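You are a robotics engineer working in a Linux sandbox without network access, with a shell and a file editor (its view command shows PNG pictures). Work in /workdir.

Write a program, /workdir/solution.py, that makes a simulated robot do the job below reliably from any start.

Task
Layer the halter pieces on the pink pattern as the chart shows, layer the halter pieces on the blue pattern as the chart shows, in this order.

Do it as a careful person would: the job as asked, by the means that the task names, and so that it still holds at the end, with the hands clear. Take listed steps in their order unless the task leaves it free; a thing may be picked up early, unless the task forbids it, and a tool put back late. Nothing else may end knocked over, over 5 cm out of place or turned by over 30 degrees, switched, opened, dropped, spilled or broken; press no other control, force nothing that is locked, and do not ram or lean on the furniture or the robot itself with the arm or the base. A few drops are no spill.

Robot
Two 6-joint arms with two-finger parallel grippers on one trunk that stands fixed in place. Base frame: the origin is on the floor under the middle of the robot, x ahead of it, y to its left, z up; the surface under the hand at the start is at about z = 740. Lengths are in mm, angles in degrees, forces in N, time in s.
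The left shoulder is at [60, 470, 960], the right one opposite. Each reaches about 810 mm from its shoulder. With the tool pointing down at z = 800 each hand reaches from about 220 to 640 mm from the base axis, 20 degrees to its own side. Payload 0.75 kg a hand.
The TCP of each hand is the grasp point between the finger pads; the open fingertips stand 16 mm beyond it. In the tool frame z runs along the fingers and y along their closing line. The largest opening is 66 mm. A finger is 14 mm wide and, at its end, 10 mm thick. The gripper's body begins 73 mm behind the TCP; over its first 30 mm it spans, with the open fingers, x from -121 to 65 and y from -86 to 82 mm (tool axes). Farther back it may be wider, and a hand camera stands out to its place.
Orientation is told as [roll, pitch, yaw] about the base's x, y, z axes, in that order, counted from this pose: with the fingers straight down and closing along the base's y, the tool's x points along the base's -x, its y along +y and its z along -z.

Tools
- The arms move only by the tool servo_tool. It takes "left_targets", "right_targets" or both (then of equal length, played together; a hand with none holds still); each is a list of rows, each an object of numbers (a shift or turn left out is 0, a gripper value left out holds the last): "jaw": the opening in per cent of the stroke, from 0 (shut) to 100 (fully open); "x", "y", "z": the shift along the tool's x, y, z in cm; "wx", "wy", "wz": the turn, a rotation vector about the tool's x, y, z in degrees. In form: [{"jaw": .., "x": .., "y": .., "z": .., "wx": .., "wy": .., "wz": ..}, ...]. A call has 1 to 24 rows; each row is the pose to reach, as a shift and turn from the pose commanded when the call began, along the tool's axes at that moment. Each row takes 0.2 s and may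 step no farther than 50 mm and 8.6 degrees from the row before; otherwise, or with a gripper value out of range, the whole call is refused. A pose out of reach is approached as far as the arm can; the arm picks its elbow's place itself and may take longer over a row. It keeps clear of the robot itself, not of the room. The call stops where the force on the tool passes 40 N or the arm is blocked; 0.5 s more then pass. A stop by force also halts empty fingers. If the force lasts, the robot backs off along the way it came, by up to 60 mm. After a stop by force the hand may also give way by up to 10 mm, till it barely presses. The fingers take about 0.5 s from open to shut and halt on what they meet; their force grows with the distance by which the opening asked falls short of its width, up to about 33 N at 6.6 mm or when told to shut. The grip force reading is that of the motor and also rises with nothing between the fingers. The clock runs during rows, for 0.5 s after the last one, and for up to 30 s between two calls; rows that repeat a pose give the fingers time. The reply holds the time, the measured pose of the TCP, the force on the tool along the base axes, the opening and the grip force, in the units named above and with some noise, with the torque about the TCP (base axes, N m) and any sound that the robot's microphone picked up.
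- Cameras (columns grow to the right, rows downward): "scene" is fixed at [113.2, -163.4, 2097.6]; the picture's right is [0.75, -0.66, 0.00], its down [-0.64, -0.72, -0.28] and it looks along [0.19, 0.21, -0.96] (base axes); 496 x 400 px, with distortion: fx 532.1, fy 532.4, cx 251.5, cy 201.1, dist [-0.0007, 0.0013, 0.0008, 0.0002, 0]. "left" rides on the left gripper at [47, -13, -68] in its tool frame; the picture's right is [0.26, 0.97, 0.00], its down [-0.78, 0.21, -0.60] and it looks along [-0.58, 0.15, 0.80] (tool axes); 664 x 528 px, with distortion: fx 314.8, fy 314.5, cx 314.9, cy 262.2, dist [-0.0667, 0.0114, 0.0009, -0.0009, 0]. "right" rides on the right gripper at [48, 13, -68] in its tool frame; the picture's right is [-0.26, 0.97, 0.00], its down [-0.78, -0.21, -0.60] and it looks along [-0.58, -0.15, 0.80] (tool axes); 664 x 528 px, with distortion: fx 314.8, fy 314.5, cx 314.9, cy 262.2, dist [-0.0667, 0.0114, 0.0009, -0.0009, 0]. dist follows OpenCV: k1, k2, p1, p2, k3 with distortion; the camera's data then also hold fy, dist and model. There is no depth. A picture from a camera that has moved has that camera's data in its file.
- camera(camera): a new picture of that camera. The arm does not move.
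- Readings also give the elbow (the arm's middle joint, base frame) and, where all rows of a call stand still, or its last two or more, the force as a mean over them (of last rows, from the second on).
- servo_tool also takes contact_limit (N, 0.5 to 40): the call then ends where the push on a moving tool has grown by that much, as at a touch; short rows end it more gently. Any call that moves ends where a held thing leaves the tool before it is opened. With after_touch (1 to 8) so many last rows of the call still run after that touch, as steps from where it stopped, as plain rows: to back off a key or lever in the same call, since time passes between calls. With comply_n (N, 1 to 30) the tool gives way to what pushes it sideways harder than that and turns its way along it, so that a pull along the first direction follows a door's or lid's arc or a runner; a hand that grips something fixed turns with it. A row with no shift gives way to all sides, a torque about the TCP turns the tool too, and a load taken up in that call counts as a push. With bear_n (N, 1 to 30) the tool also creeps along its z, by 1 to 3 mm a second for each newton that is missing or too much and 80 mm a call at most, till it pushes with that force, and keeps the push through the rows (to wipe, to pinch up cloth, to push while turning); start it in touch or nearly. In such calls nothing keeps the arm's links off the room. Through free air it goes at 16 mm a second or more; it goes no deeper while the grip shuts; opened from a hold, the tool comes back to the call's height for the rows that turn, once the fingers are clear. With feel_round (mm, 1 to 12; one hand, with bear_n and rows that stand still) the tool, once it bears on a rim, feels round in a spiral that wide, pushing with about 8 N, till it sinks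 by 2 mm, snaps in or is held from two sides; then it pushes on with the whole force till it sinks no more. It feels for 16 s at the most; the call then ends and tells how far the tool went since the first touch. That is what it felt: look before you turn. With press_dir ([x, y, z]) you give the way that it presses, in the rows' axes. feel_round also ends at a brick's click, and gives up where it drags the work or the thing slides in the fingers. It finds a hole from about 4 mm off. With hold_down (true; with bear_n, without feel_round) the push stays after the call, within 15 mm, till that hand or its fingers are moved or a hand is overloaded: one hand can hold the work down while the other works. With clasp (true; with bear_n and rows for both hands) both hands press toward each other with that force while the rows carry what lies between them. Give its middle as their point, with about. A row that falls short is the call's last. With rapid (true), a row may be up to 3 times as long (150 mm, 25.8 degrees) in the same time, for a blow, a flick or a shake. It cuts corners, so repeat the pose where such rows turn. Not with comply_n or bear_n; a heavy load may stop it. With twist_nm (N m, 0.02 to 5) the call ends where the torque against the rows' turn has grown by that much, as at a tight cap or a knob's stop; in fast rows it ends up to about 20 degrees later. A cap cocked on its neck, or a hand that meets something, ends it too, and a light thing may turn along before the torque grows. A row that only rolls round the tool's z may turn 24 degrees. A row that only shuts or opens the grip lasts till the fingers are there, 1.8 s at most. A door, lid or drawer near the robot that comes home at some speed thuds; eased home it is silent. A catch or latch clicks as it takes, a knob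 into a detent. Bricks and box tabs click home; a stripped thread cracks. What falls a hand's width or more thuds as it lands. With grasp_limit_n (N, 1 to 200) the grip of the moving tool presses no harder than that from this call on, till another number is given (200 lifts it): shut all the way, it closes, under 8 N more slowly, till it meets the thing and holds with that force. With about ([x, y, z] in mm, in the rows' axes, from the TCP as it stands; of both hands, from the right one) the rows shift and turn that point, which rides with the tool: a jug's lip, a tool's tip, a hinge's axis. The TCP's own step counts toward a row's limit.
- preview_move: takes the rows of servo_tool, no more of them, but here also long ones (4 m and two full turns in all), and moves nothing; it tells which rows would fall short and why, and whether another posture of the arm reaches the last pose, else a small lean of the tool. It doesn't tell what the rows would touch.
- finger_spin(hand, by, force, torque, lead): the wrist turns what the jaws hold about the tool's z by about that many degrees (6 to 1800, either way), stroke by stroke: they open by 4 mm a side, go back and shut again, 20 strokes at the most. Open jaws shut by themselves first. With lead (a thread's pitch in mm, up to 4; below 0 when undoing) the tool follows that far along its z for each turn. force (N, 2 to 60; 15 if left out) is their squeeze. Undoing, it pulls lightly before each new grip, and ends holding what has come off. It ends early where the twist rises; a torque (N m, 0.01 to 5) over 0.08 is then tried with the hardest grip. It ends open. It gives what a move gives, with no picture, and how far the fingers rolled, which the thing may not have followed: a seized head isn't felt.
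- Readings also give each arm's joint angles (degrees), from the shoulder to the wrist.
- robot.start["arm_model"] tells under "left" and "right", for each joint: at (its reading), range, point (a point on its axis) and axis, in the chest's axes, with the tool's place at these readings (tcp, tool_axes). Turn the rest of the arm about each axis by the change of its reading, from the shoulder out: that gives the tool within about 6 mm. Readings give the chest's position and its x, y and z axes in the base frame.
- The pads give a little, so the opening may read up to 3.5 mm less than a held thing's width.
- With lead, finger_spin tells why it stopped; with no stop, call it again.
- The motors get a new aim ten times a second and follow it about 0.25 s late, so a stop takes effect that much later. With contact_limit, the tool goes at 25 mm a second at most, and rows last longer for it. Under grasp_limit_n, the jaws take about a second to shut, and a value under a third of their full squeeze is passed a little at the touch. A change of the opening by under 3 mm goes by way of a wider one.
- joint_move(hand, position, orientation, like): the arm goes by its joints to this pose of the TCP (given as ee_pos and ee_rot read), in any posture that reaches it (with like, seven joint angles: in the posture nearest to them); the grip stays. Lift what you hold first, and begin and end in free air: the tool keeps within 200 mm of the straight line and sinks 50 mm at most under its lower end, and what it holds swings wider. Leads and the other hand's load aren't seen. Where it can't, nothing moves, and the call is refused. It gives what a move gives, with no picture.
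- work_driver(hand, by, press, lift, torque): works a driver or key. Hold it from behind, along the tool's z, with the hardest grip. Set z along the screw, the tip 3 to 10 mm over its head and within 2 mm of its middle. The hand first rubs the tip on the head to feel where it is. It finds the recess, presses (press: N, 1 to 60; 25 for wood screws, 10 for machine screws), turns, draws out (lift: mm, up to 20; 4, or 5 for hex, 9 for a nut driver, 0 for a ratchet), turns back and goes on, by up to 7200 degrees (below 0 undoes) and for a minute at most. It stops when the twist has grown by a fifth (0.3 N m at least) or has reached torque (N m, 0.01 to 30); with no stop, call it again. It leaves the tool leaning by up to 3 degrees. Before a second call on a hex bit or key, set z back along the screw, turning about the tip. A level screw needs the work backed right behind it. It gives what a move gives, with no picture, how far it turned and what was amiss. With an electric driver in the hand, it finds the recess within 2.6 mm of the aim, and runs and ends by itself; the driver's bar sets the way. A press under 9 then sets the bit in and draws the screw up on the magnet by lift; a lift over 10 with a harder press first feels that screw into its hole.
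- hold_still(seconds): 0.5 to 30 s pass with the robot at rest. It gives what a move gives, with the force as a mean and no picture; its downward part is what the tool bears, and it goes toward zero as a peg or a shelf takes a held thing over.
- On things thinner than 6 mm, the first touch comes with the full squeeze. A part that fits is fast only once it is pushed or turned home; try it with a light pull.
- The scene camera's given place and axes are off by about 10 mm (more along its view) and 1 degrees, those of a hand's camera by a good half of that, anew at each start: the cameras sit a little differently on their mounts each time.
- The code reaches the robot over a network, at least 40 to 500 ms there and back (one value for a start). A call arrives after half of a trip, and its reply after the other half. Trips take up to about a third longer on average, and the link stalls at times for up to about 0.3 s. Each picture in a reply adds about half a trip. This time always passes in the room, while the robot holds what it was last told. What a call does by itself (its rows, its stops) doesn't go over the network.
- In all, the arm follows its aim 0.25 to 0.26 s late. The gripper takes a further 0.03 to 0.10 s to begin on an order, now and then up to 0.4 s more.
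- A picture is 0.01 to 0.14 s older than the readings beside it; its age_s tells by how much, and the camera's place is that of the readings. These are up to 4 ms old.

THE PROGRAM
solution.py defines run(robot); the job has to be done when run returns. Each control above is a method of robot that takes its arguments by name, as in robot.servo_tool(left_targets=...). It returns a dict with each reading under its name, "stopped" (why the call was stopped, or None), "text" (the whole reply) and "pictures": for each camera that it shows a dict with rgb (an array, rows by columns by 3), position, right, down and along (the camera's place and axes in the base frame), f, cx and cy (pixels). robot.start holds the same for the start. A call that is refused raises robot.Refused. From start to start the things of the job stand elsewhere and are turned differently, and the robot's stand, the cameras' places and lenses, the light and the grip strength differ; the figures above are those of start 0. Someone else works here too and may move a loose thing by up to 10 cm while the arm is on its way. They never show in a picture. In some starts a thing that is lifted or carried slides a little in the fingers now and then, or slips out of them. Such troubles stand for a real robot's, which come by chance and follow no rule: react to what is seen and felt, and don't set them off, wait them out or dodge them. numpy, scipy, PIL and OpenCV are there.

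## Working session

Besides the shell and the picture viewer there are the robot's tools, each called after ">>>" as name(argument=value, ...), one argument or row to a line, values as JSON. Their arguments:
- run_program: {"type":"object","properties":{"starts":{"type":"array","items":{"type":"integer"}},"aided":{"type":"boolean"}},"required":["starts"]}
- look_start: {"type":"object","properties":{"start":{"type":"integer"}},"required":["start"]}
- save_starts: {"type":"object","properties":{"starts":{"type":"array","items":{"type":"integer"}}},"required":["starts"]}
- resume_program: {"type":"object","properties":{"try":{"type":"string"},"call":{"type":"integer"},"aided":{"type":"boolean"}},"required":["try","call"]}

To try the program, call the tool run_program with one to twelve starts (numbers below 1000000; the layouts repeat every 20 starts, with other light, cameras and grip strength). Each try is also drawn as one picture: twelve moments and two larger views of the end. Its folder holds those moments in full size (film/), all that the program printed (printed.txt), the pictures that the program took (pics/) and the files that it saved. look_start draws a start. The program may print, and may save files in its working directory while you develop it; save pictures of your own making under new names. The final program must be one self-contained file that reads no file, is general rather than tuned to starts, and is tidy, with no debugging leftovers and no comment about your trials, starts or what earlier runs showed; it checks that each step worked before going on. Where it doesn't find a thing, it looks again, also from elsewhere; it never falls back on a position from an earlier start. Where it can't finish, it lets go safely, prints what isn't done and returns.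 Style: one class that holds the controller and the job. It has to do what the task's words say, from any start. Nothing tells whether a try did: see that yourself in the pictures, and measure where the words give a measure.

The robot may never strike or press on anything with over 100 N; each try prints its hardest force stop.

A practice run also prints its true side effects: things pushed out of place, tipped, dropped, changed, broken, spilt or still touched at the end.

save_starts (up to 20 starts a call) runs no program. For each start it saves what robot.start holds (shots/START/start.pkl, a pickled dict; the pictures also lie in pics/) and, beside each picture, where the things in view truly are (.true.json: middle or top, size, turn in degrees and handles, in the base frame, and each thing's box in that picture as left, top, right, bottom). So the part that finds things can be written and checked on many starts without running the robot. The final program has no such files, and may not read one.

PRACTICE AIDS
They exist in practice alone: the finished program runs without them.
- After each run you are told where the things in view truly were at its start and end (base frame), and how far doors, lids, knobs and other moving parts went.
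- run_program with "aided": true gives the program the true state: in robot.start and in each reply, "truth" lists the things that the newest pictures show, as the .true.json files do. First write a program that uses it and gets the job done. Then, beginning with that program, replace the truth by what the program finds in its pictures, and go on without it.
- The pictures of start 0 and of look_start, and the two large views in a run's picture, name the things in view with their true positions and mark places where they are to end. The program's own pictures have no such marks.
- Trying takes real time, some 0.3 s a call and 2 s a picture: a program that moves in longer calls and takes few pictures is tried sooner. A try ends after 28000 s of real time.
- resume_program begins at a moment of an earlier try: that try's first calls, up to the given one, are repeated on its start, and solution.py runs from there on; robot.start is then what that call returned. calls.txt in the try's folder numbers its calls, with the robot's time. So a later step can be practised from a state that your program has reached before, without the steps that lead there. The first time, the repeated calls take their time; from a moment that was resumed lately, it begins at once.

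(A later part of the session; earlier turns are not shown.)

```bash
cd /workdir && wc -l dev/p1.py dev/p2.py dev/p3.py dev/dbg.py && cat dev/mk.sh && cat dev/p1.py
```

```text
  570 dev/p1.py
  221 dev/p2.py
  505 dev/p3.py
   97 dev/dbg.py
 1393 total
cd /workdir; cat dev/p1.py dev/p2.py dev/p3.py > dev/final.py
if [ "$1" = final ]; then cp dev/final.py solution.py; else cat dev/final.py dev/dbg.py $1 > solution.py; fi
"""Layers the halter pieces on the pink pattern and then on the blue one.

Lengths are in mm and angles in radians. A hand's pose is the middle between its fingertips with the tool's
axes. Places are told in the frame of the cutting mat's grid, which lies close to the robot's base frame.
"""
import itertools
from types import SimpleNamespace

import cv2
import numpy as np
from scipy import ndimage
from scipy.spatial.transform import Rotation

HANDS = ("left", "right")
PATTERNS = ("pink", "blue")
LAYERS = ("gold", "mesh", "lining", "cup")
JOINTS = [0, 1, 3, 4, 5, 6]
UP = np.array([0.0, 0.0, 1.0])
DOWNWARD = np.diag([-1.0, 1.0, -1.0])
STROKE = 66.0
TIP = np.array([3.8, 0.0, 16.0])
WRIST, REACH = 216.0, 583.0  # from the fingertips to the wrist, and from there to the shoulder at most
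WRIST_TURN = np.radians(168)
STANCES = np.radians(sorted(itertools.product((0, 8, -8, 16, -16), range(24, -40, -6)),
                            key=lambda stance: 1.3 * abs(stance[0]) + abs(stance[1])))
FRICTION = np.radians([[-0.15, -1.4, -0.4, -0.17, -0.35, -0.25], [0.15, 0.95, 0.4, 0.17, 0.35, 0.25]])

# Silhouette of a fingertip, from the middle of its end: pairs of points along three edges.
FINGER_EDGES = np.array([[[3.5, 0, 0], [-3.5, 0, 0]], [[-5.4, 0.1, -1.2], [-15.4, 2.8, -30]],
                         [[11.2, 14.4, -30], [5.2, 2.4, -1.2]]])

MAT_Z = 749.0
CARRY_Z = 935.0
STAND_X, STAND_Z = 160.0, 818.0  # the front edge and the top of the robot's own stand
GRID = np.array([19.95, 19.96])

# Half of a cloth piece's outline, from the apex round to the middle of the base.
HALF_OUTLINE = np.array([[75, 0], [71.6, 5], [66.4, 10], [53.4, 20], [38.3, 30], [21.1, 40], [2.2, 50],
                         [-19.3, 60], [-31.7, 65], [-46.3, 70], [-54.6, 72], [-63, 73], [-64.8, 70],
                         [-67.1, 65], [-68.7, 60], [-70.8, 50], [-72.3, 40], [-74.1, 20], [-74.8, 0]])
OUTLINE = np.vstack([HALF_OUTLINE, HALF_OUTLINE[-2:0:-1] * [1, -1]])
APEX = np.array([75.0, 0.0])
CENTROID = np.array([-17.0, 0.0])
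AXLE = np.array([-45.0, 0.0])  # the point of a dragged piece that doesn't slide sideways
CLOTH_THICKNESS = 1.4

# Poses within a piece that put the apex, the left corner or the right corner (index -1) in the apex's place.
CORNERS = np.array([[0.0, 0.0, 0.0], [-23.0, 9.5, 2.133], [-23.0, -9.5, -2.133]])
PATTERN_Z = MAT_Z + 4

# The hand's height and lean in a tow, and its lead over the piece's middle; the same before a piece is turned over.
TOW_HEIGHT, TOW_LEAN, TOW_LEAD = 42.0, 30.0, 50.0
FLIP_HEIGHT, FLIP_LEAN, FLIP_LEAD = 60.0, 20.0, 38.0
FLIP_GAIN = 19.0  # how far beyond its former base a turned piece comes to lie
FAIR_TOW = 150.0
FINGER_ROOM = APEX + [[x, y] for x in (-12, -2) for y in (-34, -24, 24, 34)]

# Logarithms of colours against the mat's: red less green, blue less green, green; and the speckle.
TONES = {"mat": (0.0, 0.0, 0.0, 0.02), "glitter": (0.39, -0.15, 0.3, 0.03), "plain": (0.41, -0.43, -0.04, 0.005),
         "mesh": (0.31, 0.09, 0.58, 0.003), "lining": (0.48, -0.04, 0.21, 0.004), "cup": (0.32, 0.12, -0.58, 0.01),
         "pink": (0.68, 0.26, 0.16, 0.004), "blue": (0.02, 0.35, 0.29, 0.004)}
TONE_SPREAD = np.array([0.06, 0.06, 0.3, 0.012])
FACES = {"gold": ("glitter", "plain"), "mesh": ("mesh",), "lining": ("lining",), "cup": ("cup",),
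         "pink": ("pink",), "blue": ("blue",)}
SIZES = {"gold": 1.0, "mesh": 1.0, "lining": 1.0, "cup": 0.722, "pink": 1.067, "blue": 1.067}

# The plan is a picture of the work area from above.
PLAN_CORNER, PLAN_CELL, PLAN_SHAPE = np.array([130.0, -700.0]), 2.0, (300, 700)


def rotation(vector):
    return Rotation.from_rotvec(vector).as_matrix()


def rotvec(matrix):
    return Rotation.from_matrix(matrix).as_rotvec()


def unit(v):
    return v / np.linalg.norm(v, axis=-1, keepdims=True)


def wrap(value, period=2 * np.pi):
    return (value + period / 2) % period - period / 2


def turned(points, angle):
    c, s = np.cos(angle), np.sin(angle)
    return np.asarray(points) @ np.array([[c, s], [-s, c]])


def placed(points, pose):
    return turned(points, pose[2]) + pose[:2]


def within(points, pose):
    return turned(np.asarray(points) - pose[:2], -pose[2])


def joined(pose, part):
    return np.r_[placed(part[:2], pose), pose[2] + part[2]]


def inverse(pose):
    return np.r_[-turned(pose[:2], -pose[2]), -pose[2]]


def along(points, poses):
    """Points of a piece in each of its poses."""
    cos, sin, (x, y) = np.cos(poses[:, 2:]), np.sin(poses[:, 2:]), points.T
    return np.stack([cos * x - sin * y, sin * x + cos * y], -1) + poses[:, None, :2]


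def trailing(axles, headings):
    """The poses of a piece from the places of its axle."""
    return np.column_stack([axles - AXLE[0] * np.column_stack([np.cos(headings), np.sin(headings)]), headings])


def slack(height):
    """How far a corner comes back toward the piece when it is lifted."""
    return np.interp(height, [10, 25, 50, 60, 80, 100], [0, 5, 21, 30, 48, 67])


def raised(points, z):
    points = np.asarray(points, float)
    return np.concatenate([points, np.broadcast_to(z, points.shape[:-1])[..., None]], -1)


def tool_axes(yaw, tilt=0.0):
    """Fingers down, turned about the vertical, then tilted about their closing line."""
    return rotation(UP * yaw) @ rotation([0, tilt, 0]) @ DOWNWARD


def camera_axes(picture):
    u, _, v = np.linalg.svd(np.column_stack([picture["right"], picture["down"], picture["along"]]))
    return u @ v


def project(picture, place, axes, points):
    """Pixels of points; those outside the lens's field fall far off the picture."""
    local = (points - place) @ axes
    depth = np.maximum(local[..., 2], 1e-3)
    x, y = local[..., 0] / depth, local[..., 1] / depth
    k1, k2, p1, p2, k3 = picture.get("dist", np.zeros(5))
    r2 = np.minimum(x * x + y * y, 4.0)
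    radial = 1 + r2 * (k1 + r2 * (k2 + r2 * k3))
    u = picture["f"] * (x * radial + 2 * p1 * x * y + p2 * (r2 + 2 * x * x)) + picture["cx"]
    v = picture.get("fy", picture["f"]) * (y * radial + p1 * (r2 + 2 * y * y) + 2 * p2 * x * y) + picture["cy"]
    return np.where((r2 < 4.0)[..., None], np.stack([u, v], -1), -1e3)


def rays(picture, pixels):
    lens = np.array([[picture["f"], 0, picture["cx"]], [0, picture.get("fy", picture["f"]), picture["cy"]], [0, 0, 1]])
    flat = cv2.undistortPointsIter(np.asarray(pixels, float).reshape(-1, 1, 2), lens,
                                   np.asarray(picture.get("dist", np.zeros(5)), float), None, None, (3, 20, 1e-9))
    return raised(flat.reshape(-1, 2), 1.0)


def sample(image, pixels):
    flat = pixels.reshape(pixels.shape[0], -1, 2).astype(np.float32)
    values = cv2.remap(image, flat[..., 0], flat[..., 1], cv2.INTER_LINEAR)
    return values.reshape(pixels.shape[:-1] + image.shape[2:])


def rim(outline, count):
    """Evenly spaced points on a closed outline, with their outward normals."""
    closed = np.vstack([outline, outline[:1]])
    run = np.r_[0, np.cumsum(np.linalg.norm(np.diff(closed, axis=0), axis=1))]
    at = (np.arange(count) + 0.5) * run[-1] / count
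    side = np.searchsorted(run, at) - 1
    along = unit(closed[side + 1] - closed[side])
    return closed[side] + along * (at - run[side])[:, None], np.column_stack([along[:, 1], -along[:, 0]])


TIPS = along(APEX[None], CORNERS)[:, 0]
BODY = np.vstack([rim(OUTLINE, 30)[0], rim((OUTLINE + CENTROID) / 2, 15)[0]])


class GiveUp(Exception):
    """A step cannot be done."""


class Dropped(GiveUp):
    """What was held has left the fingers."""


class HalterJob:
    def __init__(self, robot):
        self.robot = robot
        self.state = robot.start
        self.arms = {hand: self.describe_arm(hand) for hand in HANDS}
        self.grid_origin = None
        self.cells = PLAN_CORNER + PLAN_CELL * np.stack(np.indices(PLAN_SHAPE), -1)
        self.plan = np.full(PLAN_SHAPE, -1)
        self.plan_worth = np.zeros(PLAN_SHAPE)
        self.stacks = {}

    # ---------------------------------------------------------------- kinematics

    def describe_arm(self, hand):
        model, chest = self.state["arm_model"][hand], np.array(self.state["chest position"])
        picture = self.state["pictures"][hand]
        tcp, axes = self.read_pose(hand)
        u, _, v = np.linalg.svd(np.array(model["tool_axes"]).T)
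        arm = SimpleNamespace(
            name=hand, home=np.radians(model["at"])[JOINTS], limits=np.radians(model["range"] + np.array([2, -2]))[JOINTS],
            points=np.array(model["point"])[JOINTS] + chest, pivots=unit(np.array(model["axis"])[JOINTS]),
            tcp=np.array(model["tcp"]) + chest, axes=u @ v, side=1.0 if hand == "left" else -1.0,
            mount=axes.T @ (picture["position"] - tcp), mount_axes=axes.T @ camera_axes(picture),
            errors=np.zeros(24), expected=np.zeros(24), sightings=[], tip=TIP.copy(),
            band=FRICTION.copy(), slide=np.full(6, 0.5),
            command=(tcp, axes), jaw=STROKE, turn=np.zeros(3), mat=np.array([86.0, 114.0, 100.0]), load=None)
        arm.q = arm.aim = arm.home
        return arm

    def read_pose(self, hand):
        turn = Rotation.from_euler("xyz", self.state[hand + "_ee_rot"], degrees=True).as_matrix()
        return np.array(self.state[hand + "_ee_pos"], float), turn @ DOWNWARD

    @staticmethod
    def chain(arm, q):
        """The TCP, the tool's axes, and the joints' axes and places, as the robot itself reckons them."""
        axes, shift, pivots, points = np.eye(3), np.zeros(3), np.empty((6, 3)), np.empty((6, 3))
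        for i, turn in enumerate(rotation(arm.pivots * (q - arm.home)[:, None])):
            pivots[i], points[i] = axes @ arm.pivots[i], axes @ arm.points[i] + shift
            axes = axes @ turn
            shift = points[i] - axes @ arm.points[i]
        return axes @ arm.tcp + shift, axes @ arm.axes, pivots, points

    def true_chain(self, arm, q):
        """The same with the arm's errors: joint offsets, sag, and the turn and shift of its foot."""
        tcp, _, pivots, points = self.chain(arm, q)
        load = np.cross(pivots, tcp - points)[:, 2] / 400
        tcp, axes, pivots, points = self.chain(arm, q + arm.errors[:6] + arm.errors[6:12] * load)
        turn, foot = rotation(arm.errors[12:15]), arm.points[1]
        shift = foot + arm.errors[15:18] - turn @ foot
        return turn @ tcp + shift, turn @ axes, pivots @ turn.T, points @ turn.T + shift, load

    def tip_pose(self, arm, q=None):
        tcp, axes = self.true_chain(arm, arm.q if q is None else q)[:2]
        return tcp + axes @ (arm.tip + arm.errors[21:] - arm.expected[21:]), axes

    def camera_pose(self, arm, q):
        tcp, axes = self.true_chain(arm, q)[:2]
        return tcp + axes @ (arm.mount + arm.errors[21:]), axes @ rotation(arm.errors[18:21]) @ arm.mount_axes

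    def solve(self, arm, place, axes, seed, as_read=False):
        """Joint readings for a pose of the fingertips, or of the TCP as read; and how far they miss it."""
        q = seed.copy()
        for _ in range(40):
            at, now, pivots, points = (self.chain if as_read else self.true_chain)(arm, q)[:4]
            if not as_read:
                at = at + now @ (arm.tip + arm.errors[21:] - arm.expected[21:])
            miss = np.r_[place - at, 200 * rotvec(axes @ now.T)]
            roll = miss[3:] @ pivots[5]
            if not as_read and abs(q[5]) >= arm.limits[5, 1] and 0 < roll * np.sign(q[5]) < 100:
                miss[3:] -= roll * pivots[5]  # the last joint is at its stop, and the hand stays a little askew
            if np.linalg.norm(miss) < 0.02:
                break
            jacobian = np.vstack([np.cross(pivots, at - points).T, 200 * pivots.T])
            step = np.linalg.solve(jacobian.T @ jacobian + 9 * np.eye(6), jacobian.T @ miss)
            q = q + step / max(1, np.abs(step).max() / 0.4)
            q = q if as_read else np.clip(q, *arm.limits.T)
        return q, np.linalg.norm(miss)

    # ---------------------------------------------------------------- motion

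    def note(self, reply):
        self.state = reply
        for arm in self.arms.values():
            seed = np.radians(reply[arm.name + "_joint angles"])[JOINTS]
            arm.q = self.solve(arm, *self.read_pose(arm.name), seed, as_read=True)[0]

    @staticmethod
    def row(command, place, turn, jaw):
        tcp, axes = command
        values = np.r_[axes.T @ (place - tcp) / 10, np.degrees(rotvec(axes.T @ turn)), 100 * jaw / STROKE]
        return dict(zip(("x", "y", "z", "wx", "wy", "wz", "jaw"), values.tolist()))

    def send(self, arm, poses, **options):
        """Plays (TCP, axes, opening) rows as the robot reckons them; returns why it stopped, if it did."""
        rows, (tcp, axes) = [], arm.command
        for place, turn, jaw in poses:
            spin = rotvec(axes.T @ turn)
            parts = int(max(np.linalg.norm(place - tcp) / 48, np.linalg.norm(spin) / np.radians(8.3))) + 1
            rows += [(tcp + (place - tcp) * k / parts, axes @ rotation(spin * k / parts), jaw)
                     for k in range(1, parts + 1)]
            tcp, axes = place, turn
        for first in range(0, len(rows), 24):
            part = rows[first:first + 24]
            targets = [self.row(arm.command, *pose) for pose in part]
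            self.note(self.robot.servo_tool(**{arm.name + "_targets": targets}, **options))
            arm.command, arm.jaw = part[-1][:2], part[-1][2]
            stopped = self.state["stopped"] or ("out of reach" in self.state["text"] and "the pose is out of reach")
            if stopped:
                self.start_afresh(arm)
                return stopped
        return None

    def start_afresh(self, arm):
        """After a stop the robot takes the measured pose for the commanded one."""
        arm.command, arm.aim, arm.slide = self.read_pose(arm.name), arm.q, np.full(6, 0.5)

    def led(self, arm):
        """The pose to command: each joint's aim is led by its friction, toward the way it last moved."""
        return self.chain(arm, arm.aim + arm.band[0] + arm.slide * (arm.band[1] - arm.band[0]))[:2]

    @staticmethod
    def learn_friction(arm):
        short = arm.aim - arm.q
        share = np.where(arm.slide == 1, [[0.4], [1]], np.where(arm.slide == 0, [[1], [0.4]], 0.4))
        band = np.clip(arm.band + share * short, -0.07, 0.07)
        width = np.clip(band[1] - band[0], 0.4 * np.ptp(FRICTION, axis=0), 3 * np.ptp(FRICTION, axis=0))
        held = band[0] + arm.slide * (band[1] - band[0])
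        arm.band = np.array([held - arm.slide * width, held + (1 - arm.slide) * width])

    def follow(self, arm, poses, jaw=None, rest=1, touching=False, **options):
        """Runs the fingertips through poses, a row each."""
        aims, rows = [arm.aim], []
        for place, axes in poses:
            q, miss = self.solve(arm, place, axes, aims[-1])
            if miss > 3:
                raise GiveUp(f"the {arm.name} hand cannot reach {np.round(place)}")
            aims.append(q)
        for q in aims[1:]:
            arm.slide = np.clip(arm.slide + 3 * (q - arm.aim) / (arm.band[1] - arm.band[0]), 0, 1)
            arm.aim = q
            rows.append((*self.led(arm), arm.jaw if jaw is None else jaw))
        stopped = self.send(arm, rows + rows[-1:] * rest, **options)
        if rest and not touching and not stopped:
            self.learn_friction(arm)
        return stopped

    @staticmethod
    def line(start, end, step=35.0, turn=0.12):
        spin = rotvec(start[1].T @ end[1])
        count = int(max(np.linalg.norm(end[0] - start[0]) / step, np.linalg.norm(spin) / turn)) + 1
        return [(start[0] + (end[0] - start[0]) * k / count, start[1] @ rotation(spin * k / count))
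                for k in range(1, count + 1)]

    def aimed(self, arm):
        return self.tip_pose(arm, arm.aim)

    def move(self, arm, place, axes=None, step=35.0, **options):
        start = self.aimed(arm)
        end = np.asarray(place, float), start[1] if axes is None else axes
        return self.follow(arm, self.line(start, end, step), **options)

    def nudge(self, arm, way):
        """A short step of the aim, with the joints' friction overcome at once. Returns where the fingertips get to."""
        place, axes = self.aimed(arm)
        step = self.solve(arm, place + way, axes, arm.aim)[0] - arm.aim
        arm.slide = np.where(np.abs(step) > 0.05 * np.abs(step).max(), step > 0, arm.slide).astype(float)
        arm.aim = arm.aim + step
        stopped = self.send(arm, [(*self.led(arm), arm.jaw)])
        if stopped:
            raise GiveUp(f"the {arm.name} hand was stopped: {stopped[:90]}")
        return self.tip_pose(arm)[0]

    def settle(self, arm, near=0.8, tries=4):
        """Urges on each joint that friction holds short of its aim."""
        for _ in range(tries):
            if np.linalg.norm(self.tip_pose(arm)[0] - self.aimed(arm)[0]) < near:
                break
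            short = arm.aim - arm.q
            arm.slide = np.where(np.abs(short) > np.radians(0.07), short > 0, arm.slide).astype(float)
            self.send(arm, [(*self.led(arm), arm.jaw)] * 2)
            self.learn_friction(arm)

    @staticmethod
    def stretch(arm, place, axes):
        return np.linalg.norm(place - WRIST * axes[:, 2] - arm.points[1])

    @staticmethod
    def outward(arm, point):
        """The distance and the bearing of a point from an arm's shoulder, seen from above."""
        x, y = np.asarray(point)[:2] - arm.points[1, :2]
        return np.hypot(x, y), np.arctan2(y, x)

    def leaned(self, arm, place, yaw=0.0, pitch=0.0, roll=0.0):
        """The tool's axes, leaned toward the shoulder as far as the reach demands."""
        axes = rotation([roll, 0, 0]) @ tool_axes(yaw, pitch)
        hinge = np.cross(UP, unit((arm.points[1] - place) * [1, 1, 0]))
        for angle in np.radians(np.arange(55)):
            if self.stretch(arm, place, rotation(hinge * angle) @ axes) < REACH:
                return rotation(hinge * angle) @ axes
        raise GiveUp(f"the {arm.name} hand cannot reach {np.round(place)}")

    def travel(self, arm, *stops, step=30.0, **options):
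        """Goes through stops of (x, y, z, yaw, pitch, roll); angles left out are 0."""
        way = np.r_[self.aimed(arm)[0], arm.turn][None]
        for stop in stops:
            stop = np.r_[stop, np.zeros(6 - len(stop))]
            count = int(max(np.linalg.norm((stop - way[-1])[:3]) / step, np.abs(stop - way[-1])[3:].max() / 0.12)) + 1
            way = np.vstack([way, np.linspace(way[-1], stop, count + 1)[1:]])
        for _ in range(2):
            stopped = self.follow(arm, [(row[:3], self.leaned(arm, row[:3], *row[3:])) for row in way[1:]], **options)
            reached = np.linalg.norm(way[:-1, :3] - self.tip_pose(arm)[0], axis=1).argmin() if stopped else -1
            arm.turn, way = way[reached, 3:], way[reached:]
            if arm.load and self.state[arm.name + "_opening"] < 0.6:
                raise Dropped(f"the {arm.load} piece slipped from the fingers")
            if not stopped:
                return
        raise GiveUp(f"the {arm.name} hand was stopped: {stopped[:90]}")

    def cross(self, arm, stop, **options):
        """Rises first, and goes to a stop over everything on the table."""
        place = self.aimed(arm)[0]
        rise = [np.r_[max(place[0], STAND_X + 60), place[1], 860, arm.turn]] if place[2] < 850 else []
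        self.travel(arm, *rise, stop, **options)

    def park(self, arm):
        if np.linalg.norm(self.aimed(arm)[0] - [330, 420 * arm.side, 960]) > 5:
            self.cross(arm, [330, 420 * arm.side, 960], step=45, rest=0)

    def other(self, arm):
        return self.arms[HANDS[arm.side > 0]]

    def grip(self, arm, opening, **options):
        self.note(self.robot.servo_tool(**{arm.name + "_targets": [{"jaw": 100 * opening / STROKE}]}, **options))
        arm.jaw = opening
        if self.state["stopped"]:
            self.start_afresh(arm)

    # ---------------------------------------------------------------- calibration

    def look(self, arm):
        """A picture from a hand at rest, with the camera's true pose; the mat's grid refines the arm's errors."""
        picture = self.robot.camera(camera=arm.name)["pictures"][arm.name]
        axes = camera_axes(picture) @ arm.mount_axes.T
        q = self.solve(arm, picture["position"] - axes @ arm.mount, axes, arm.q, as_read=True)[0]
        arm.q = q
        return self.register(arm, picture, q)

    def register(self, arm, picture, q):
        place, axes = self.camera_pose(arm, q)
        found = self.fit_grid(picture, place, axes, sure=len(arm.sightings) >= 3)
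        if found is not None:
            axes, height, node = found
            if self.grid_origin is None:
                self.grid_origin = place[:2] + node
            place = np.r_[place[:2] + wrap(self.grid_origin - place[:2] - node, GRID), MAT_Z + height]
            arm.sightings.append((q, place, axes))
            self.calibrate(arm)
        return self.view_of(arm, picture, place, axes)

    def calibrate(self, arm):
        spread = np.r_[np.radians([0.6, 0.5, 0.5, 3, 3, 3]), np.radians([0.4] * 6), np.radians([0.3] * 3), [6, 6, 3],
                       np.radians([0.4] * 3), [1.5] * 3]
        scale = np.r_[[1 / 0.3] * 3, [1 / np.radians(0.06)] * 3]
        for _ in range(3):
            normal, pull = np.diag(spread ** -2.0), (arm.expected - arm.errors) / spread ** 2
            for q, place, axes in arm.sightings[:6] + arm.sightings[6:][-24:]:
                _, tool, pivots, points, load = self.true_chain(arm, q)
                at, now = self.camera_pose(arm, q)
                joints = np.vstack([np.cross(pivots, at - points).T, pivots.T])
                foot = np.vstack([np.cross(np.eye(3), at - points[1]).T, np.eye(3)])
                zero = np.zeros((3, 3))
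                jacobian = np.hstack([joints, joints * load, foot, np.eye(6, 3), np.block([[zero, tool], [tool, zero]])])
                jacobian *= scale[:, None]
                miss = np.r_[place - at, rotvec(axes @ now.T)] * scale
                weight = 1 / np.sqrt(1 + miss @ miss / 50)
                normal += weight * jacobian.T @ jacobian
                pull += weight * jacobian.T @ miss
            arm.errors = arm.errors + np.linalg.solve(normal, pull)

    @staticmethod
    def mat_mask(rgb):
        red, green, blue = cv2.split(cv2.GaussianBlur(rgb.astype(np.float32), (0, 0), 1.5) + 4)
        return (green > 1.12 * red) & (green > 0.97 * blue) & (green > 35)

    def grid_lines(self, rgb):
        """Pixels on thin bright lines of the mat, with the lines' directions and strengths."""
        mat = cv2.erode(self.mat_mask(rgb).astype(np.uint8), np.ones((7, 7), np.uint8)) > 0
        light = cv2.GaussianBlur(np.log(rgb.astype(np.float32).sum(2) + 30), (0, 0), 1.2)
        gx, gy = cv2.Sobel(light, -1, 1, 0) / 8, cv2.Sobel(light, -1, 0, 1) / 8
        xx, yy, xy = (cv2.Sobel(light, -1, *order) / 4 for order in ((2, 0), (0, 2), (1, 1)))
        a, b = (yy - xx) / 2, -xy
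        strength = np.hypot(a, b) - (xx + yy) / 2
        across = np.arctan2(b, a) / 2
        offset = (gx * np.cos(across) + gy * np.sin(across)) / np.maximum(strength, 1e-6)
        ridge = mat & (xx + yy < 0) & (strength > 0.002)
        mean_a, mean_b, total = (cv2.GaussianBlur(v * strength * ridge, (0, 0), 2.5) for v in (a, b, np.hypot(a, b)))
        straight = np.hypot(mean_a, mean_b) / (total + 1e-12)
        v, u = np.nonzero(ridge & (np.abs(offset) < 0.6) & (straight > 0.7))
        best = np.argsort(-(strength * straight)[v, u])[:5000]
        v, u = v[best], u[best]
        pixels = np.column_stack([u + offset[v, u] * np.cos(across[v, u]), v + offset[v, u] * np.sin(across[v, u])])
        angle = np.arctan2(mean_b[v, u], mean_a[v, u]) / 2
        return pixels, np.column_stack([-np.sin(angle), np.cos(angle)]), strength[v, u]

    def fit_grid(self, picture, place, axes, sure):
        """The camera's axes, its height and the way to a grid node under it, or None without a clear grid."""
        pixels, along, strength = self.grid_lines(picture["rgb"])
        if len(pixels) < 400:
            return None
        sight = unit(rays(picture, pixels))
        planes = unit(np.cross(sight, rays(picture, pixels + along)))
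        near = (sight @ axes[2]) < -0.45
        if near.sum() < 400:
            return None
        sight, planes = sight[near], planes[near]
        trust = np.minimum(strength[near] / np.percentile(strength[near], 70), 1)
        each = np.arange(len(sight))

        # Each line's plane of sight holds one of the grid's two directions.
        askew = np.abs((planes @ axes.T)[:, :2]) / np.sqrt(np.maximum(1 - (sight @ axes.T)[:, :2] ** 2, 0.05))
        across = 1 - askew.argmin(1)
        trust = trust * (askew.min(1) < (0.15 if sure else 0.25))

        # Under the right turn and height the lines fall evenly spaced; their phase gives the node.
        span, few = np.radians([0] if sure else np.arange(-7.5, 8, 1.25)), np.nonzero(trust)[0][::1 if sure else 5]
        heights = place[2] - MAT_Z + np.arange(-6, 7) * (0.5 if sure else 2.0)
        members, best = np.eye(2, dtype=np.float32)[across[few]] * trust[few, None].astype(np.float32), -1
        for turn in rotation(np.stack(np.meshgrid(span, span, span), -1).reshape(-1, 3)) @ axes:
            seen = sight[few] @ turn.T
            slope = seen[np.arange(len(few)), across[few]] / -seen[:, 2] / GRID[across[few]]
            phase = np.outer(2 * np.pi * heights, slope).astype(np.float32)
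            sums = np.cos(phase) @ members + 1j * (np.sin(phase) @ members)
            score = np.abs(sums).sum(1)
            if score.max() > best:
                best, axes, height = score.max(), turn, heights[score.argmax()]
                node = np.angle(sums[score.argmax()]) / (2 * np.pi) * GRID

        for width in (4, 3, 2, 1.5, 1, 0.8, 0.8, 0.8):
            seen = sight @ axes.T
            hit = seen * (height / -seen[:, 2:])
            slant = np.eye(3)[across] + np.outer(hit[each, across] / height, UP)
            pixel = np.linalg.norm((slant @ axes)[:, :2], axis=1) * (hit @ axes[:, 2]) / picture["f"]
            miss = wrap(hit[each, across] - node[across], GRID[across]) / pixel
            jacobian = np.column_stack([np.cross(hit, slant), slant[:, 2], -np.eye(2)[across]]) / pixel[:, None]
            weight = trust / (1 + (miss / width) ** 2) ** 2
            normal = jacobian.T * weight @ jacobian + 1e-3 * np.eye(6)
            step = -np.linalg.solve(normal, jacobian.T * weight @ miss)
            axes, height, node = rotation(step[:3]) @ axes, height + step[3], node + step[4:]
        doubt = np.sqrt(np.diag(np.linalg.inv(normal)))
        if trust[np.abs(miss) < 1].sum() < 0.6 * trust.sum() or doubt[3:].max() > 0.7:
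            return None
        return axes, height, node

    def find_fingertips(self, arm, picture, opening):
        """Fits the fingertips' silhouettes, which tells how the camera sits on its mount; returns the fit's share."""
        steps = [np.linspace(0, 1, n)[:, None] for n in (6, 20, 20)]
        half = np.vstack([a + (b - a) * t for (a, b), t in zip(FINGER_EDGES, steps)]) + [0, opening / 2, 0]
        runs = np.vstack([np.tile(unit(b - a), (len(t), 1)) for (a, b), t in zip(FINGER_EDGES, steps)])
        points, runs = np.vstack([half, half * [1, -1, 1]]) + TIP, np.vstack([runs, runs * [-1, 1, -1]])

        def seen(shift, where=points):
            return project(picture, arm.mount + shift, arm.mount_axes, where)

        def normals_at(shift):
            along = unit(seen(shift, points + runs) - seen(shift))
            return np.column_stack([-along[:, 1], along[:, 0]])

        light = cv2.GaussianBlur(picture["rgb"].max(2).astype(np.float32), (0, 0), 0.9)
        shifts = np.stack(np.meshgrid(*[np.arange(-20, 21, 1.33)] * 3), -1).reshape(-1, 1, 3)
        pixels, normals, level = seen(shifts), normals_at(np.zeros(3)), np.log(light + 15)
        contrast = sample(level, pixels + 3.5 * normals) - sample(level, pixels - 3.5 * normals)
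        shift = shifts[np.argmax(np.clip(contrast, -0.4, 0.4).mean(1)), 0]
        for span in (5, 3, 2, 2):
            pixels, normals, t = seen(shift), normals_at(shift), np.arange(-span, span, 0.1)
            probe = pixels[:, None] + t[:, None] * normals[:, None]
            rise = sample(light, probe + 0.7 * normals[:, None]) - sample(light, probe - 0.7 * normals[:, None])
            miss = t[rise.argmax(1)]
            weight = np.clip(rise.max(1) / 10, 0, 1) / (1 + (2 * miss / span) ** 2) ** 2
            jacobian = np.column_stack([((seen(shift + d) - pixels) * normals).sum(1) for d in np.eye(3)])
            shift = shift + np.linalg.solve(jacobian.T * weight @ jacobian + np.eye(3), jacobian.T * weight @ miss)
        arm.errors[21:] = arm.expected[21:] = shift
        return np.mean((np.abs(miss) < 1.2) & (rise.max(1) > 2))
```

```bash
cd /workdir && cat dev/p2.py
```

```text
    # ---------------------------------------------------------------- seeing

    def view_of(self, arm, picture, place, axes):
        """A picture with its camera's pose and its tones."""
        rgb, mat = picture["rgb"].astype(np.float32), self.mat_mask(picture["rgb"])
        if mat.sum() > 3000:
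            arm.mat = np.median(rgb[mat], axis=0)
        red, green, blue = cv2.split(np.log((cv2.GaussianBlur(rgb, (0, 0), 0.7) + 5) / (arm.mat + 5)).astype(np.float32))
        ripple = np.abs(red + green - cv2.GaussianBlur(red + green, (0, 0), 4)) / 2
        speckle = cv2.medianBlur(np.minimum(ripple * 2000, 60).astype(np.uint8), 15).astype(np.float32) / 2000
        return SimpleNamespace(arm=arm, picture=picture, place=place, axes=axes,
                               tones=cv2.merge([red - green, blue - green, green, speckle]))

    @staticmethod
    def pixels_of(view, points):
        """Where points lie in a view, and whether they are in it and clear of the open fingers."""
        arm, pixels = view.arm, project(view.picture, view.place, view.axes, points)
        clear = ((pixels > 2) & (pixels < np.array(view.tones.shape[1::-1]) - 3)).all(-1)
        sight = unit((points - view.place) @ view.axes @ arm.mount_axes.T)
        for side in ([1, 1, 1], [1, -1, 1]):
            edges = (FINGER_EDGES + [0, STROKE / 2, 0]) * side + TIP - arm.mount - arm.expected[21:]
            walls = unit(np.cross(edges[:, 0], edges[:, 1]))
            walls *= np.sign(walls @ edges.mean((0, 1)))[:, None]
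            clear &= (sight @ walls.T).min(-1) < -0.025
        return pixels, clear

    def from_above(self, view):
        """The tone that a view shows in each cell of the plan, and how steeply it sees the cell."""
        points = raised(self.cells, MAT_Z + 2)
        pixels, clear = self.pixels_of(view, points)
        tones = sample(cv2.GaussianBlur(view.tones, (0, 0), 1.5), pixels)
        distance = np.linalg.norm((tones[..., None, :] - list(TONES.values())) / TONE_SPREAD, axis=-1)
        return distance.argmin(-1), clear * unit(view.place - points)[..., 2]

    def draw_plan(self, view, anew=True):
        """Enters a view where it is the steepest; anew, also wherever it is steep enough."""
        tones, worth = self.from_above(view)
        better = worth > np.clip(self.plan_worth, 0.45, 0.72 if anew else 1.0)
        self.plan[better], self.plan_worth[better] = tones[better], worth[better]

    def shows(self, *tones):
        return np.isin(self.plan, [list(TONES).index(tone) for tone in tones])

    def things(self, kind):
        """The things of a kind in the plan, with their middles, their main faces and the bearing of a corner."""
        whole = cv2.contourArea(OUTLINE.astype(np.float32)) * (SIZES[kind] / PLAN_CELL) ** 2
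        labels = ndimage.label(ndimage.binary_opening(self.shows(*FACES[kind]), iterations=2))[0]
        ground, found = self.shows("mat", "plain", *PATTERNS), []
        for label in np.nonzero(np.bincount(labels.ravel())[1:] > 0.25 * whole)[0] + 1:
            blob = ndimage.binary_fill_holes(labels == label)
            ring = ndimage.binary_dilation(blob, iterations=8) & ~ndimage.binary_dilation(blob, iterations=3)
            if blob.sum() < 1.7 * whole and ground[ring].mean() > 0.5:
                middle = self.cells[blob].mean(0)
                found.append(SimpleNamespace(
                    kind=kind, blob=blob, middle=middle, share=blob.sum() / whole,
                    bearing=np.angle((((self.cells[blob] - middle) @ [1, 1j]) ** 3).sum()) / 3,
                    face=max(FACES[kind], key=lambda face: self.shows(face)[blob].sum())))
        return found

    def loose(self, kind):
        """The things of a kind that are not yet part of a stack, the most complete first."""
        taken = [stack.pose[:2] for stack in self.stacks.values() if kind in LAYERS[:stack.layers]]
        free = [thing for thing in self.things(kind) if all(np.linalg.norm(thing.middle - at) > 60 for at in taken)]
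        return sorted(free, key=lambda thing: abs(np.log(thing.share)))

    def fit_outline(self, view, face, size, pose, height, spans=(8, 4, 2.5, 2, 2), part=(CENTROID, np.inf)):
        """Draws an outline onto the edges of a face's colour near it, using the part within a radius of a point.

        height gives the heights of points of the rim. Returns the pose, the share of the visible rim that fits,
        and the share of it that has the face's colour just inside.
        """
        points, normals = rim(OUTLINE * size, 150)
        used = np.linalg.norm(points - part[0], axis=1) < part[1]
        points, normals, pose = points[used], normals[used], np.array(pose, float)
        for span in spans:
            at, out, t = placed(points, pose), turned(normals, pose[2]), np.arange(-span - 2, span + 2.01, 0.25)
            probes = raised(at[:, None] + t[:, None] * out[:, None], np.reshape(height(at, out), (-1, 1)))
            pixels, clear = self.pixels_of(view, probes)
            tones = (sample(view.tones, pixels)[..., :3] - TONES[face][:3]) / (1.6 * TONE_SPREAD[:3])
            likeness = np.exp(-0.5 * (tones ** 2).sum(-1))
            change = np.linalg.norm((tones[:, 12:-4] - tones[:, 4:-12]) * [1, 1, 2], axis=2)
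            score = np.sqrt(change) * likeness[:, :-16] * np.clip(1.3 - likeness[:, 16:] / (likeness[:, :-16] + 0.01), 0, 1)
            near = score > 0.6 * score.max(1, keepdims=True)
            miss = t[8:-8][(change * near).argmax(1)]
            visible, strength = clear.all(1), np.clip(score.max(1) / 0.3, 0, 1)
            weight = visible * strength / (1 + (2 * miss / span) ** 2) ** 2
            lever = at - pose[:2]
            jacobian = np.column_stack([out, lever[:, 0] * out[:, 1] - lever[:, 1] * out[:, 0]])
            pose += np.linalg.solve(jacobian.T * weight @ jacobian + np.diag([0.1, 0.1, 300]), jacobian.T * weight @ miss)
        count = max(visible.sum(), len(points) / 2)
        return SimpleNamespace(pose=pose, fit=np.exp(-0.5 * (miss[visible & (strength > 0.5)] / 1.2) ** 2).sum() / count,
                               filled=(likeness[visible, 0] > 0.2).sum() / count)

    @staticmethod
    def rim_height(view):
        """Where its side faces the camera, a pattern's colour ends at the mat."""
        return lambda at, out: np.where(((view.place[:2] - at) * out).sum(1) > 0, MAT_Z + 1, PATTERN_Z)

    def fit_thing(self, view, thing, heading, z=MAT_Z + CLOTH_THICKNESS):
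        """Gives a thing its pose. Its three corners are much alike; the one toward heading is the likeliest apex."""
        size, height = SIZES[thing.kind], self.rim_height(view) if thing.kind in PATTERNS else lambda *_: z
        fits = [self.fit_outline(view, thing.face, size, np.r_[thing.middle - turned(CENTROID * size, angle), angle], height)
                for angle in thing.bearing + np.radians([0, 120, 240])]
        best = max(fits, key=lambda found: found.fit + 0.06 * np.cos(found.pose[2] - heading))
        thing.pose, thing.fit, thing.filled = np.r_[best.pose[:2], wrap(best.pose[2])], best.fit, best.filled
        return thing

    def fit_held(self, view, face, stack, corner, guess, lift):
        """Fits a piece that lies on a stack but for a corner, which is held up by lift. Poses are the corner's."""
        border, normals = rim(OUTLINE * SIZES[stack.colour], 60)

        def height(at, _):
            beyond = ((within(at, stack.pose)[:, None] - border) * normals).sum(2).max(1)
            station = np.linalg.norm(at - placed(APEX, guess), axis=1)
            lying = np.interp(beyond, [5, 35], [self.top_of(stack), MAT_Z]) + CLOTH_THICKNESS
            return lying + lift * np.clip(1 - station / 70, 0, 1) ** 2

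        found = self.fit_outline(view, face, 1.0, joined(guess, inverse(CORNERS[corner])), height, (12, 6, 3, 2, 2),
                                 (placed(-APEX, CORNERS[corner]), 123 if lift < 15 else 107))
        found.pose = joined(found.pose, CORNERS[corner])
        return found

    def find_corners(self, view, face, pose, z):
        """Where the three corners of a piece near a pose lie, each by itself, and how well the worst of them fits."""
        span = np.arange(-125.0, 126)
        cells = placed(CENTROID, pose) + np.stack(np.meshgrid(span, span, indexing="ij"), -1)
        pixels, clear = self.pixels_of(view, raised(cells, z))
        colours = np.array(list(TONES.values()))[:, :3]
        distance = np.linalg.norm((sample(view.tones, pixels)[..., None, :3] - colours) / TONE_SPREAD[:3], axis=-1)
        labels = ndimage.label(ndimage.binary_opening(clear & (distance.argmin(-1) == list(TONES).index(face))))[0]
        cloth = cells[labels == np.bincount(labels[85:-85, 85:-85].ravel(), minlength=2)[1:].argmax() + 1]
        if len(cloth) < 3000:
            return None, 0.0
        corners, fits = [], []
        for tip, corner in zip(TIPS, CORNERS):
            reach = within(cloth, joined(pose, corner))[:, 0]
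            end = cloth[reach > reach.max() - 2].mean(0) + turned([2, 0], pose[2] + corner[2])
            found = self.fit_outline(view, face, 1.0, np.r_[end - turned(tip, pose[2]), pose[2]], lambda *_: z,
                                     (6, 4, 2.5, 2), (tip, 50))
            corners.append(placed(tip, found.pose) if found.fit > 0.5 else end)
            fits.append(found.fit)
        return np.array(corners), min(fits)

    @staticmethod
    def top_of(stack):
        return PATTERN_Z + CLOTH_THICKNESS * stack.layers

    def look_at(self, arm, point, yaw=0.0):
        """A view with the point just below the open fingertips, entered in the plan."""
        self.park(self.other(arm))
        sight = arm.mount - TIP + 250 * unit(TIP + [14, 0, 0] - arm.mount)
        yaw, pitch, place = self.wound(arm, point, yaw), np.radians(10), raised(point, 910)
        for _ in range(4):
            place = (place + raised(point, MAT_Z) - self.leaned(arm, place, yaw, pitch) @ sight) / 2
        self.cross(arm, np.r_[place, yaw, pitch], jaw=STROKE, rest=2)
        view = self.look(arm)
        self.draw_plan(view)
        return view

    def wound(self, arm, point, yaw):
        """The same yaw, wound to where the wrist can reach it."""
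        bearing = self.outward(arm, point)[1]
        return bearing + np.clip(wrap(yaw - bearing), -WRIST_TURN, WRIST_TURN)

    def nearest_arm(self, *points):
        return min(self.arms.values(), key=lambda arm: max(self.outward(arm, point)[0] for point in points))

    def locate(self, kind, near, heading=0.0, arm=None):
        """Looks closely at the thing of a kind that was last seen near a point, and follows it if it has moved."""
        for attempt in range(4):
            view = self.look_at(arm or self.nearest_arm(near), near, yaw=[0.0, 0.0, 0.6, -0.6][attempt])
            found = [thing for thing in self.loose(kind) if np.linalg.norm(thing.middle - near) < 140]
            if not found:
                continue
            thing = min(found, key=lambda thing: np.linalg.norm(thing.middle - near))
            centred, near = np.linalg.norm(thing.middle - near) < 25, thing.middle
            self.fit_thing(view, thing, heading)
            if centred and (thing.fit > 0.6 or attempt > 1):
                return thing
        raise GiveUp(f"the {kind} piece is not where it was")

    # ---------------------------------------------------------------- getting ready

    def prepare(self, arm):
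        """Finds the fingertips in the hand's picture, and the arm's errors from three views of the grid."""
        x, y, turn = 380.0, 210.0 * arm.side, -arm.side * np.radians(70)
        self.travel(arm, [x, y, 900], rest=2)
        picture = self.robot.camera(camera=arm.name)["pictures"][arm.name]
        self.find_fingertips(arm, picture, STROKE)
        self.register(arm, picture, arm.q)
        for stop in ([x, y, 835, turn], [x + 40, y - 70 * arm.side, 850, turn / 3.5, np.radians(-15)]):
            self.travel(arm, stop, rest=2)
            self.look(arm)

    def join_frames(self, view):
        """Both arms must count the grid's lines alike: shifts an arm's frame to where its view agrees with the plan."""
        tones, worth = self.from_above(view)
        both, arm = (worth > 0.65) & (self.plan_worth > 0.65), view.arm
        shifts = [GRID * [i, k] for i in (0, -1, 1) for k in (0, -1, 1)]
        shift = max(shifts, key=lambda way: (np.roll(tones, np.rint(way / PLAN_CELL).astype(int), (0, 1)) == self.plan)[both].sum())
        arm.errors[15:17] += shift
        arm.expected[15:17] += shift
        arm.sightings = [(q, place + raised(shift, 0), axes) for q, place, axes in arm.sightings]
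        view.place = view.place + raised(shift, 0)

    def survey(self, first=False):
        """Draws the plan afresh from views of both hands."""
        self.plan_worth[:] = 0
        for arm in self.arms.values():
            self.park(self.other(arm))
            if first:
                self.prepare(arm)
            for count, (x, y) in enumerate(((250, 30), (430, 130), (430, 330), (250, 430), (250, 230))):
                self.cross(arm, [x, y * arm.side, 930, 0, np.radians(8)], jaw=STROKE, rest=2)
                view = self.look(arm)
                if first and count == 0:
                    self.join_frames(view)
                self.draw_plan(view, anew=False)
            if len(arm.sightings) < 3:
                raise GiveUp(f"the {arm.name} hand's camera finds no grid on the mat")
```

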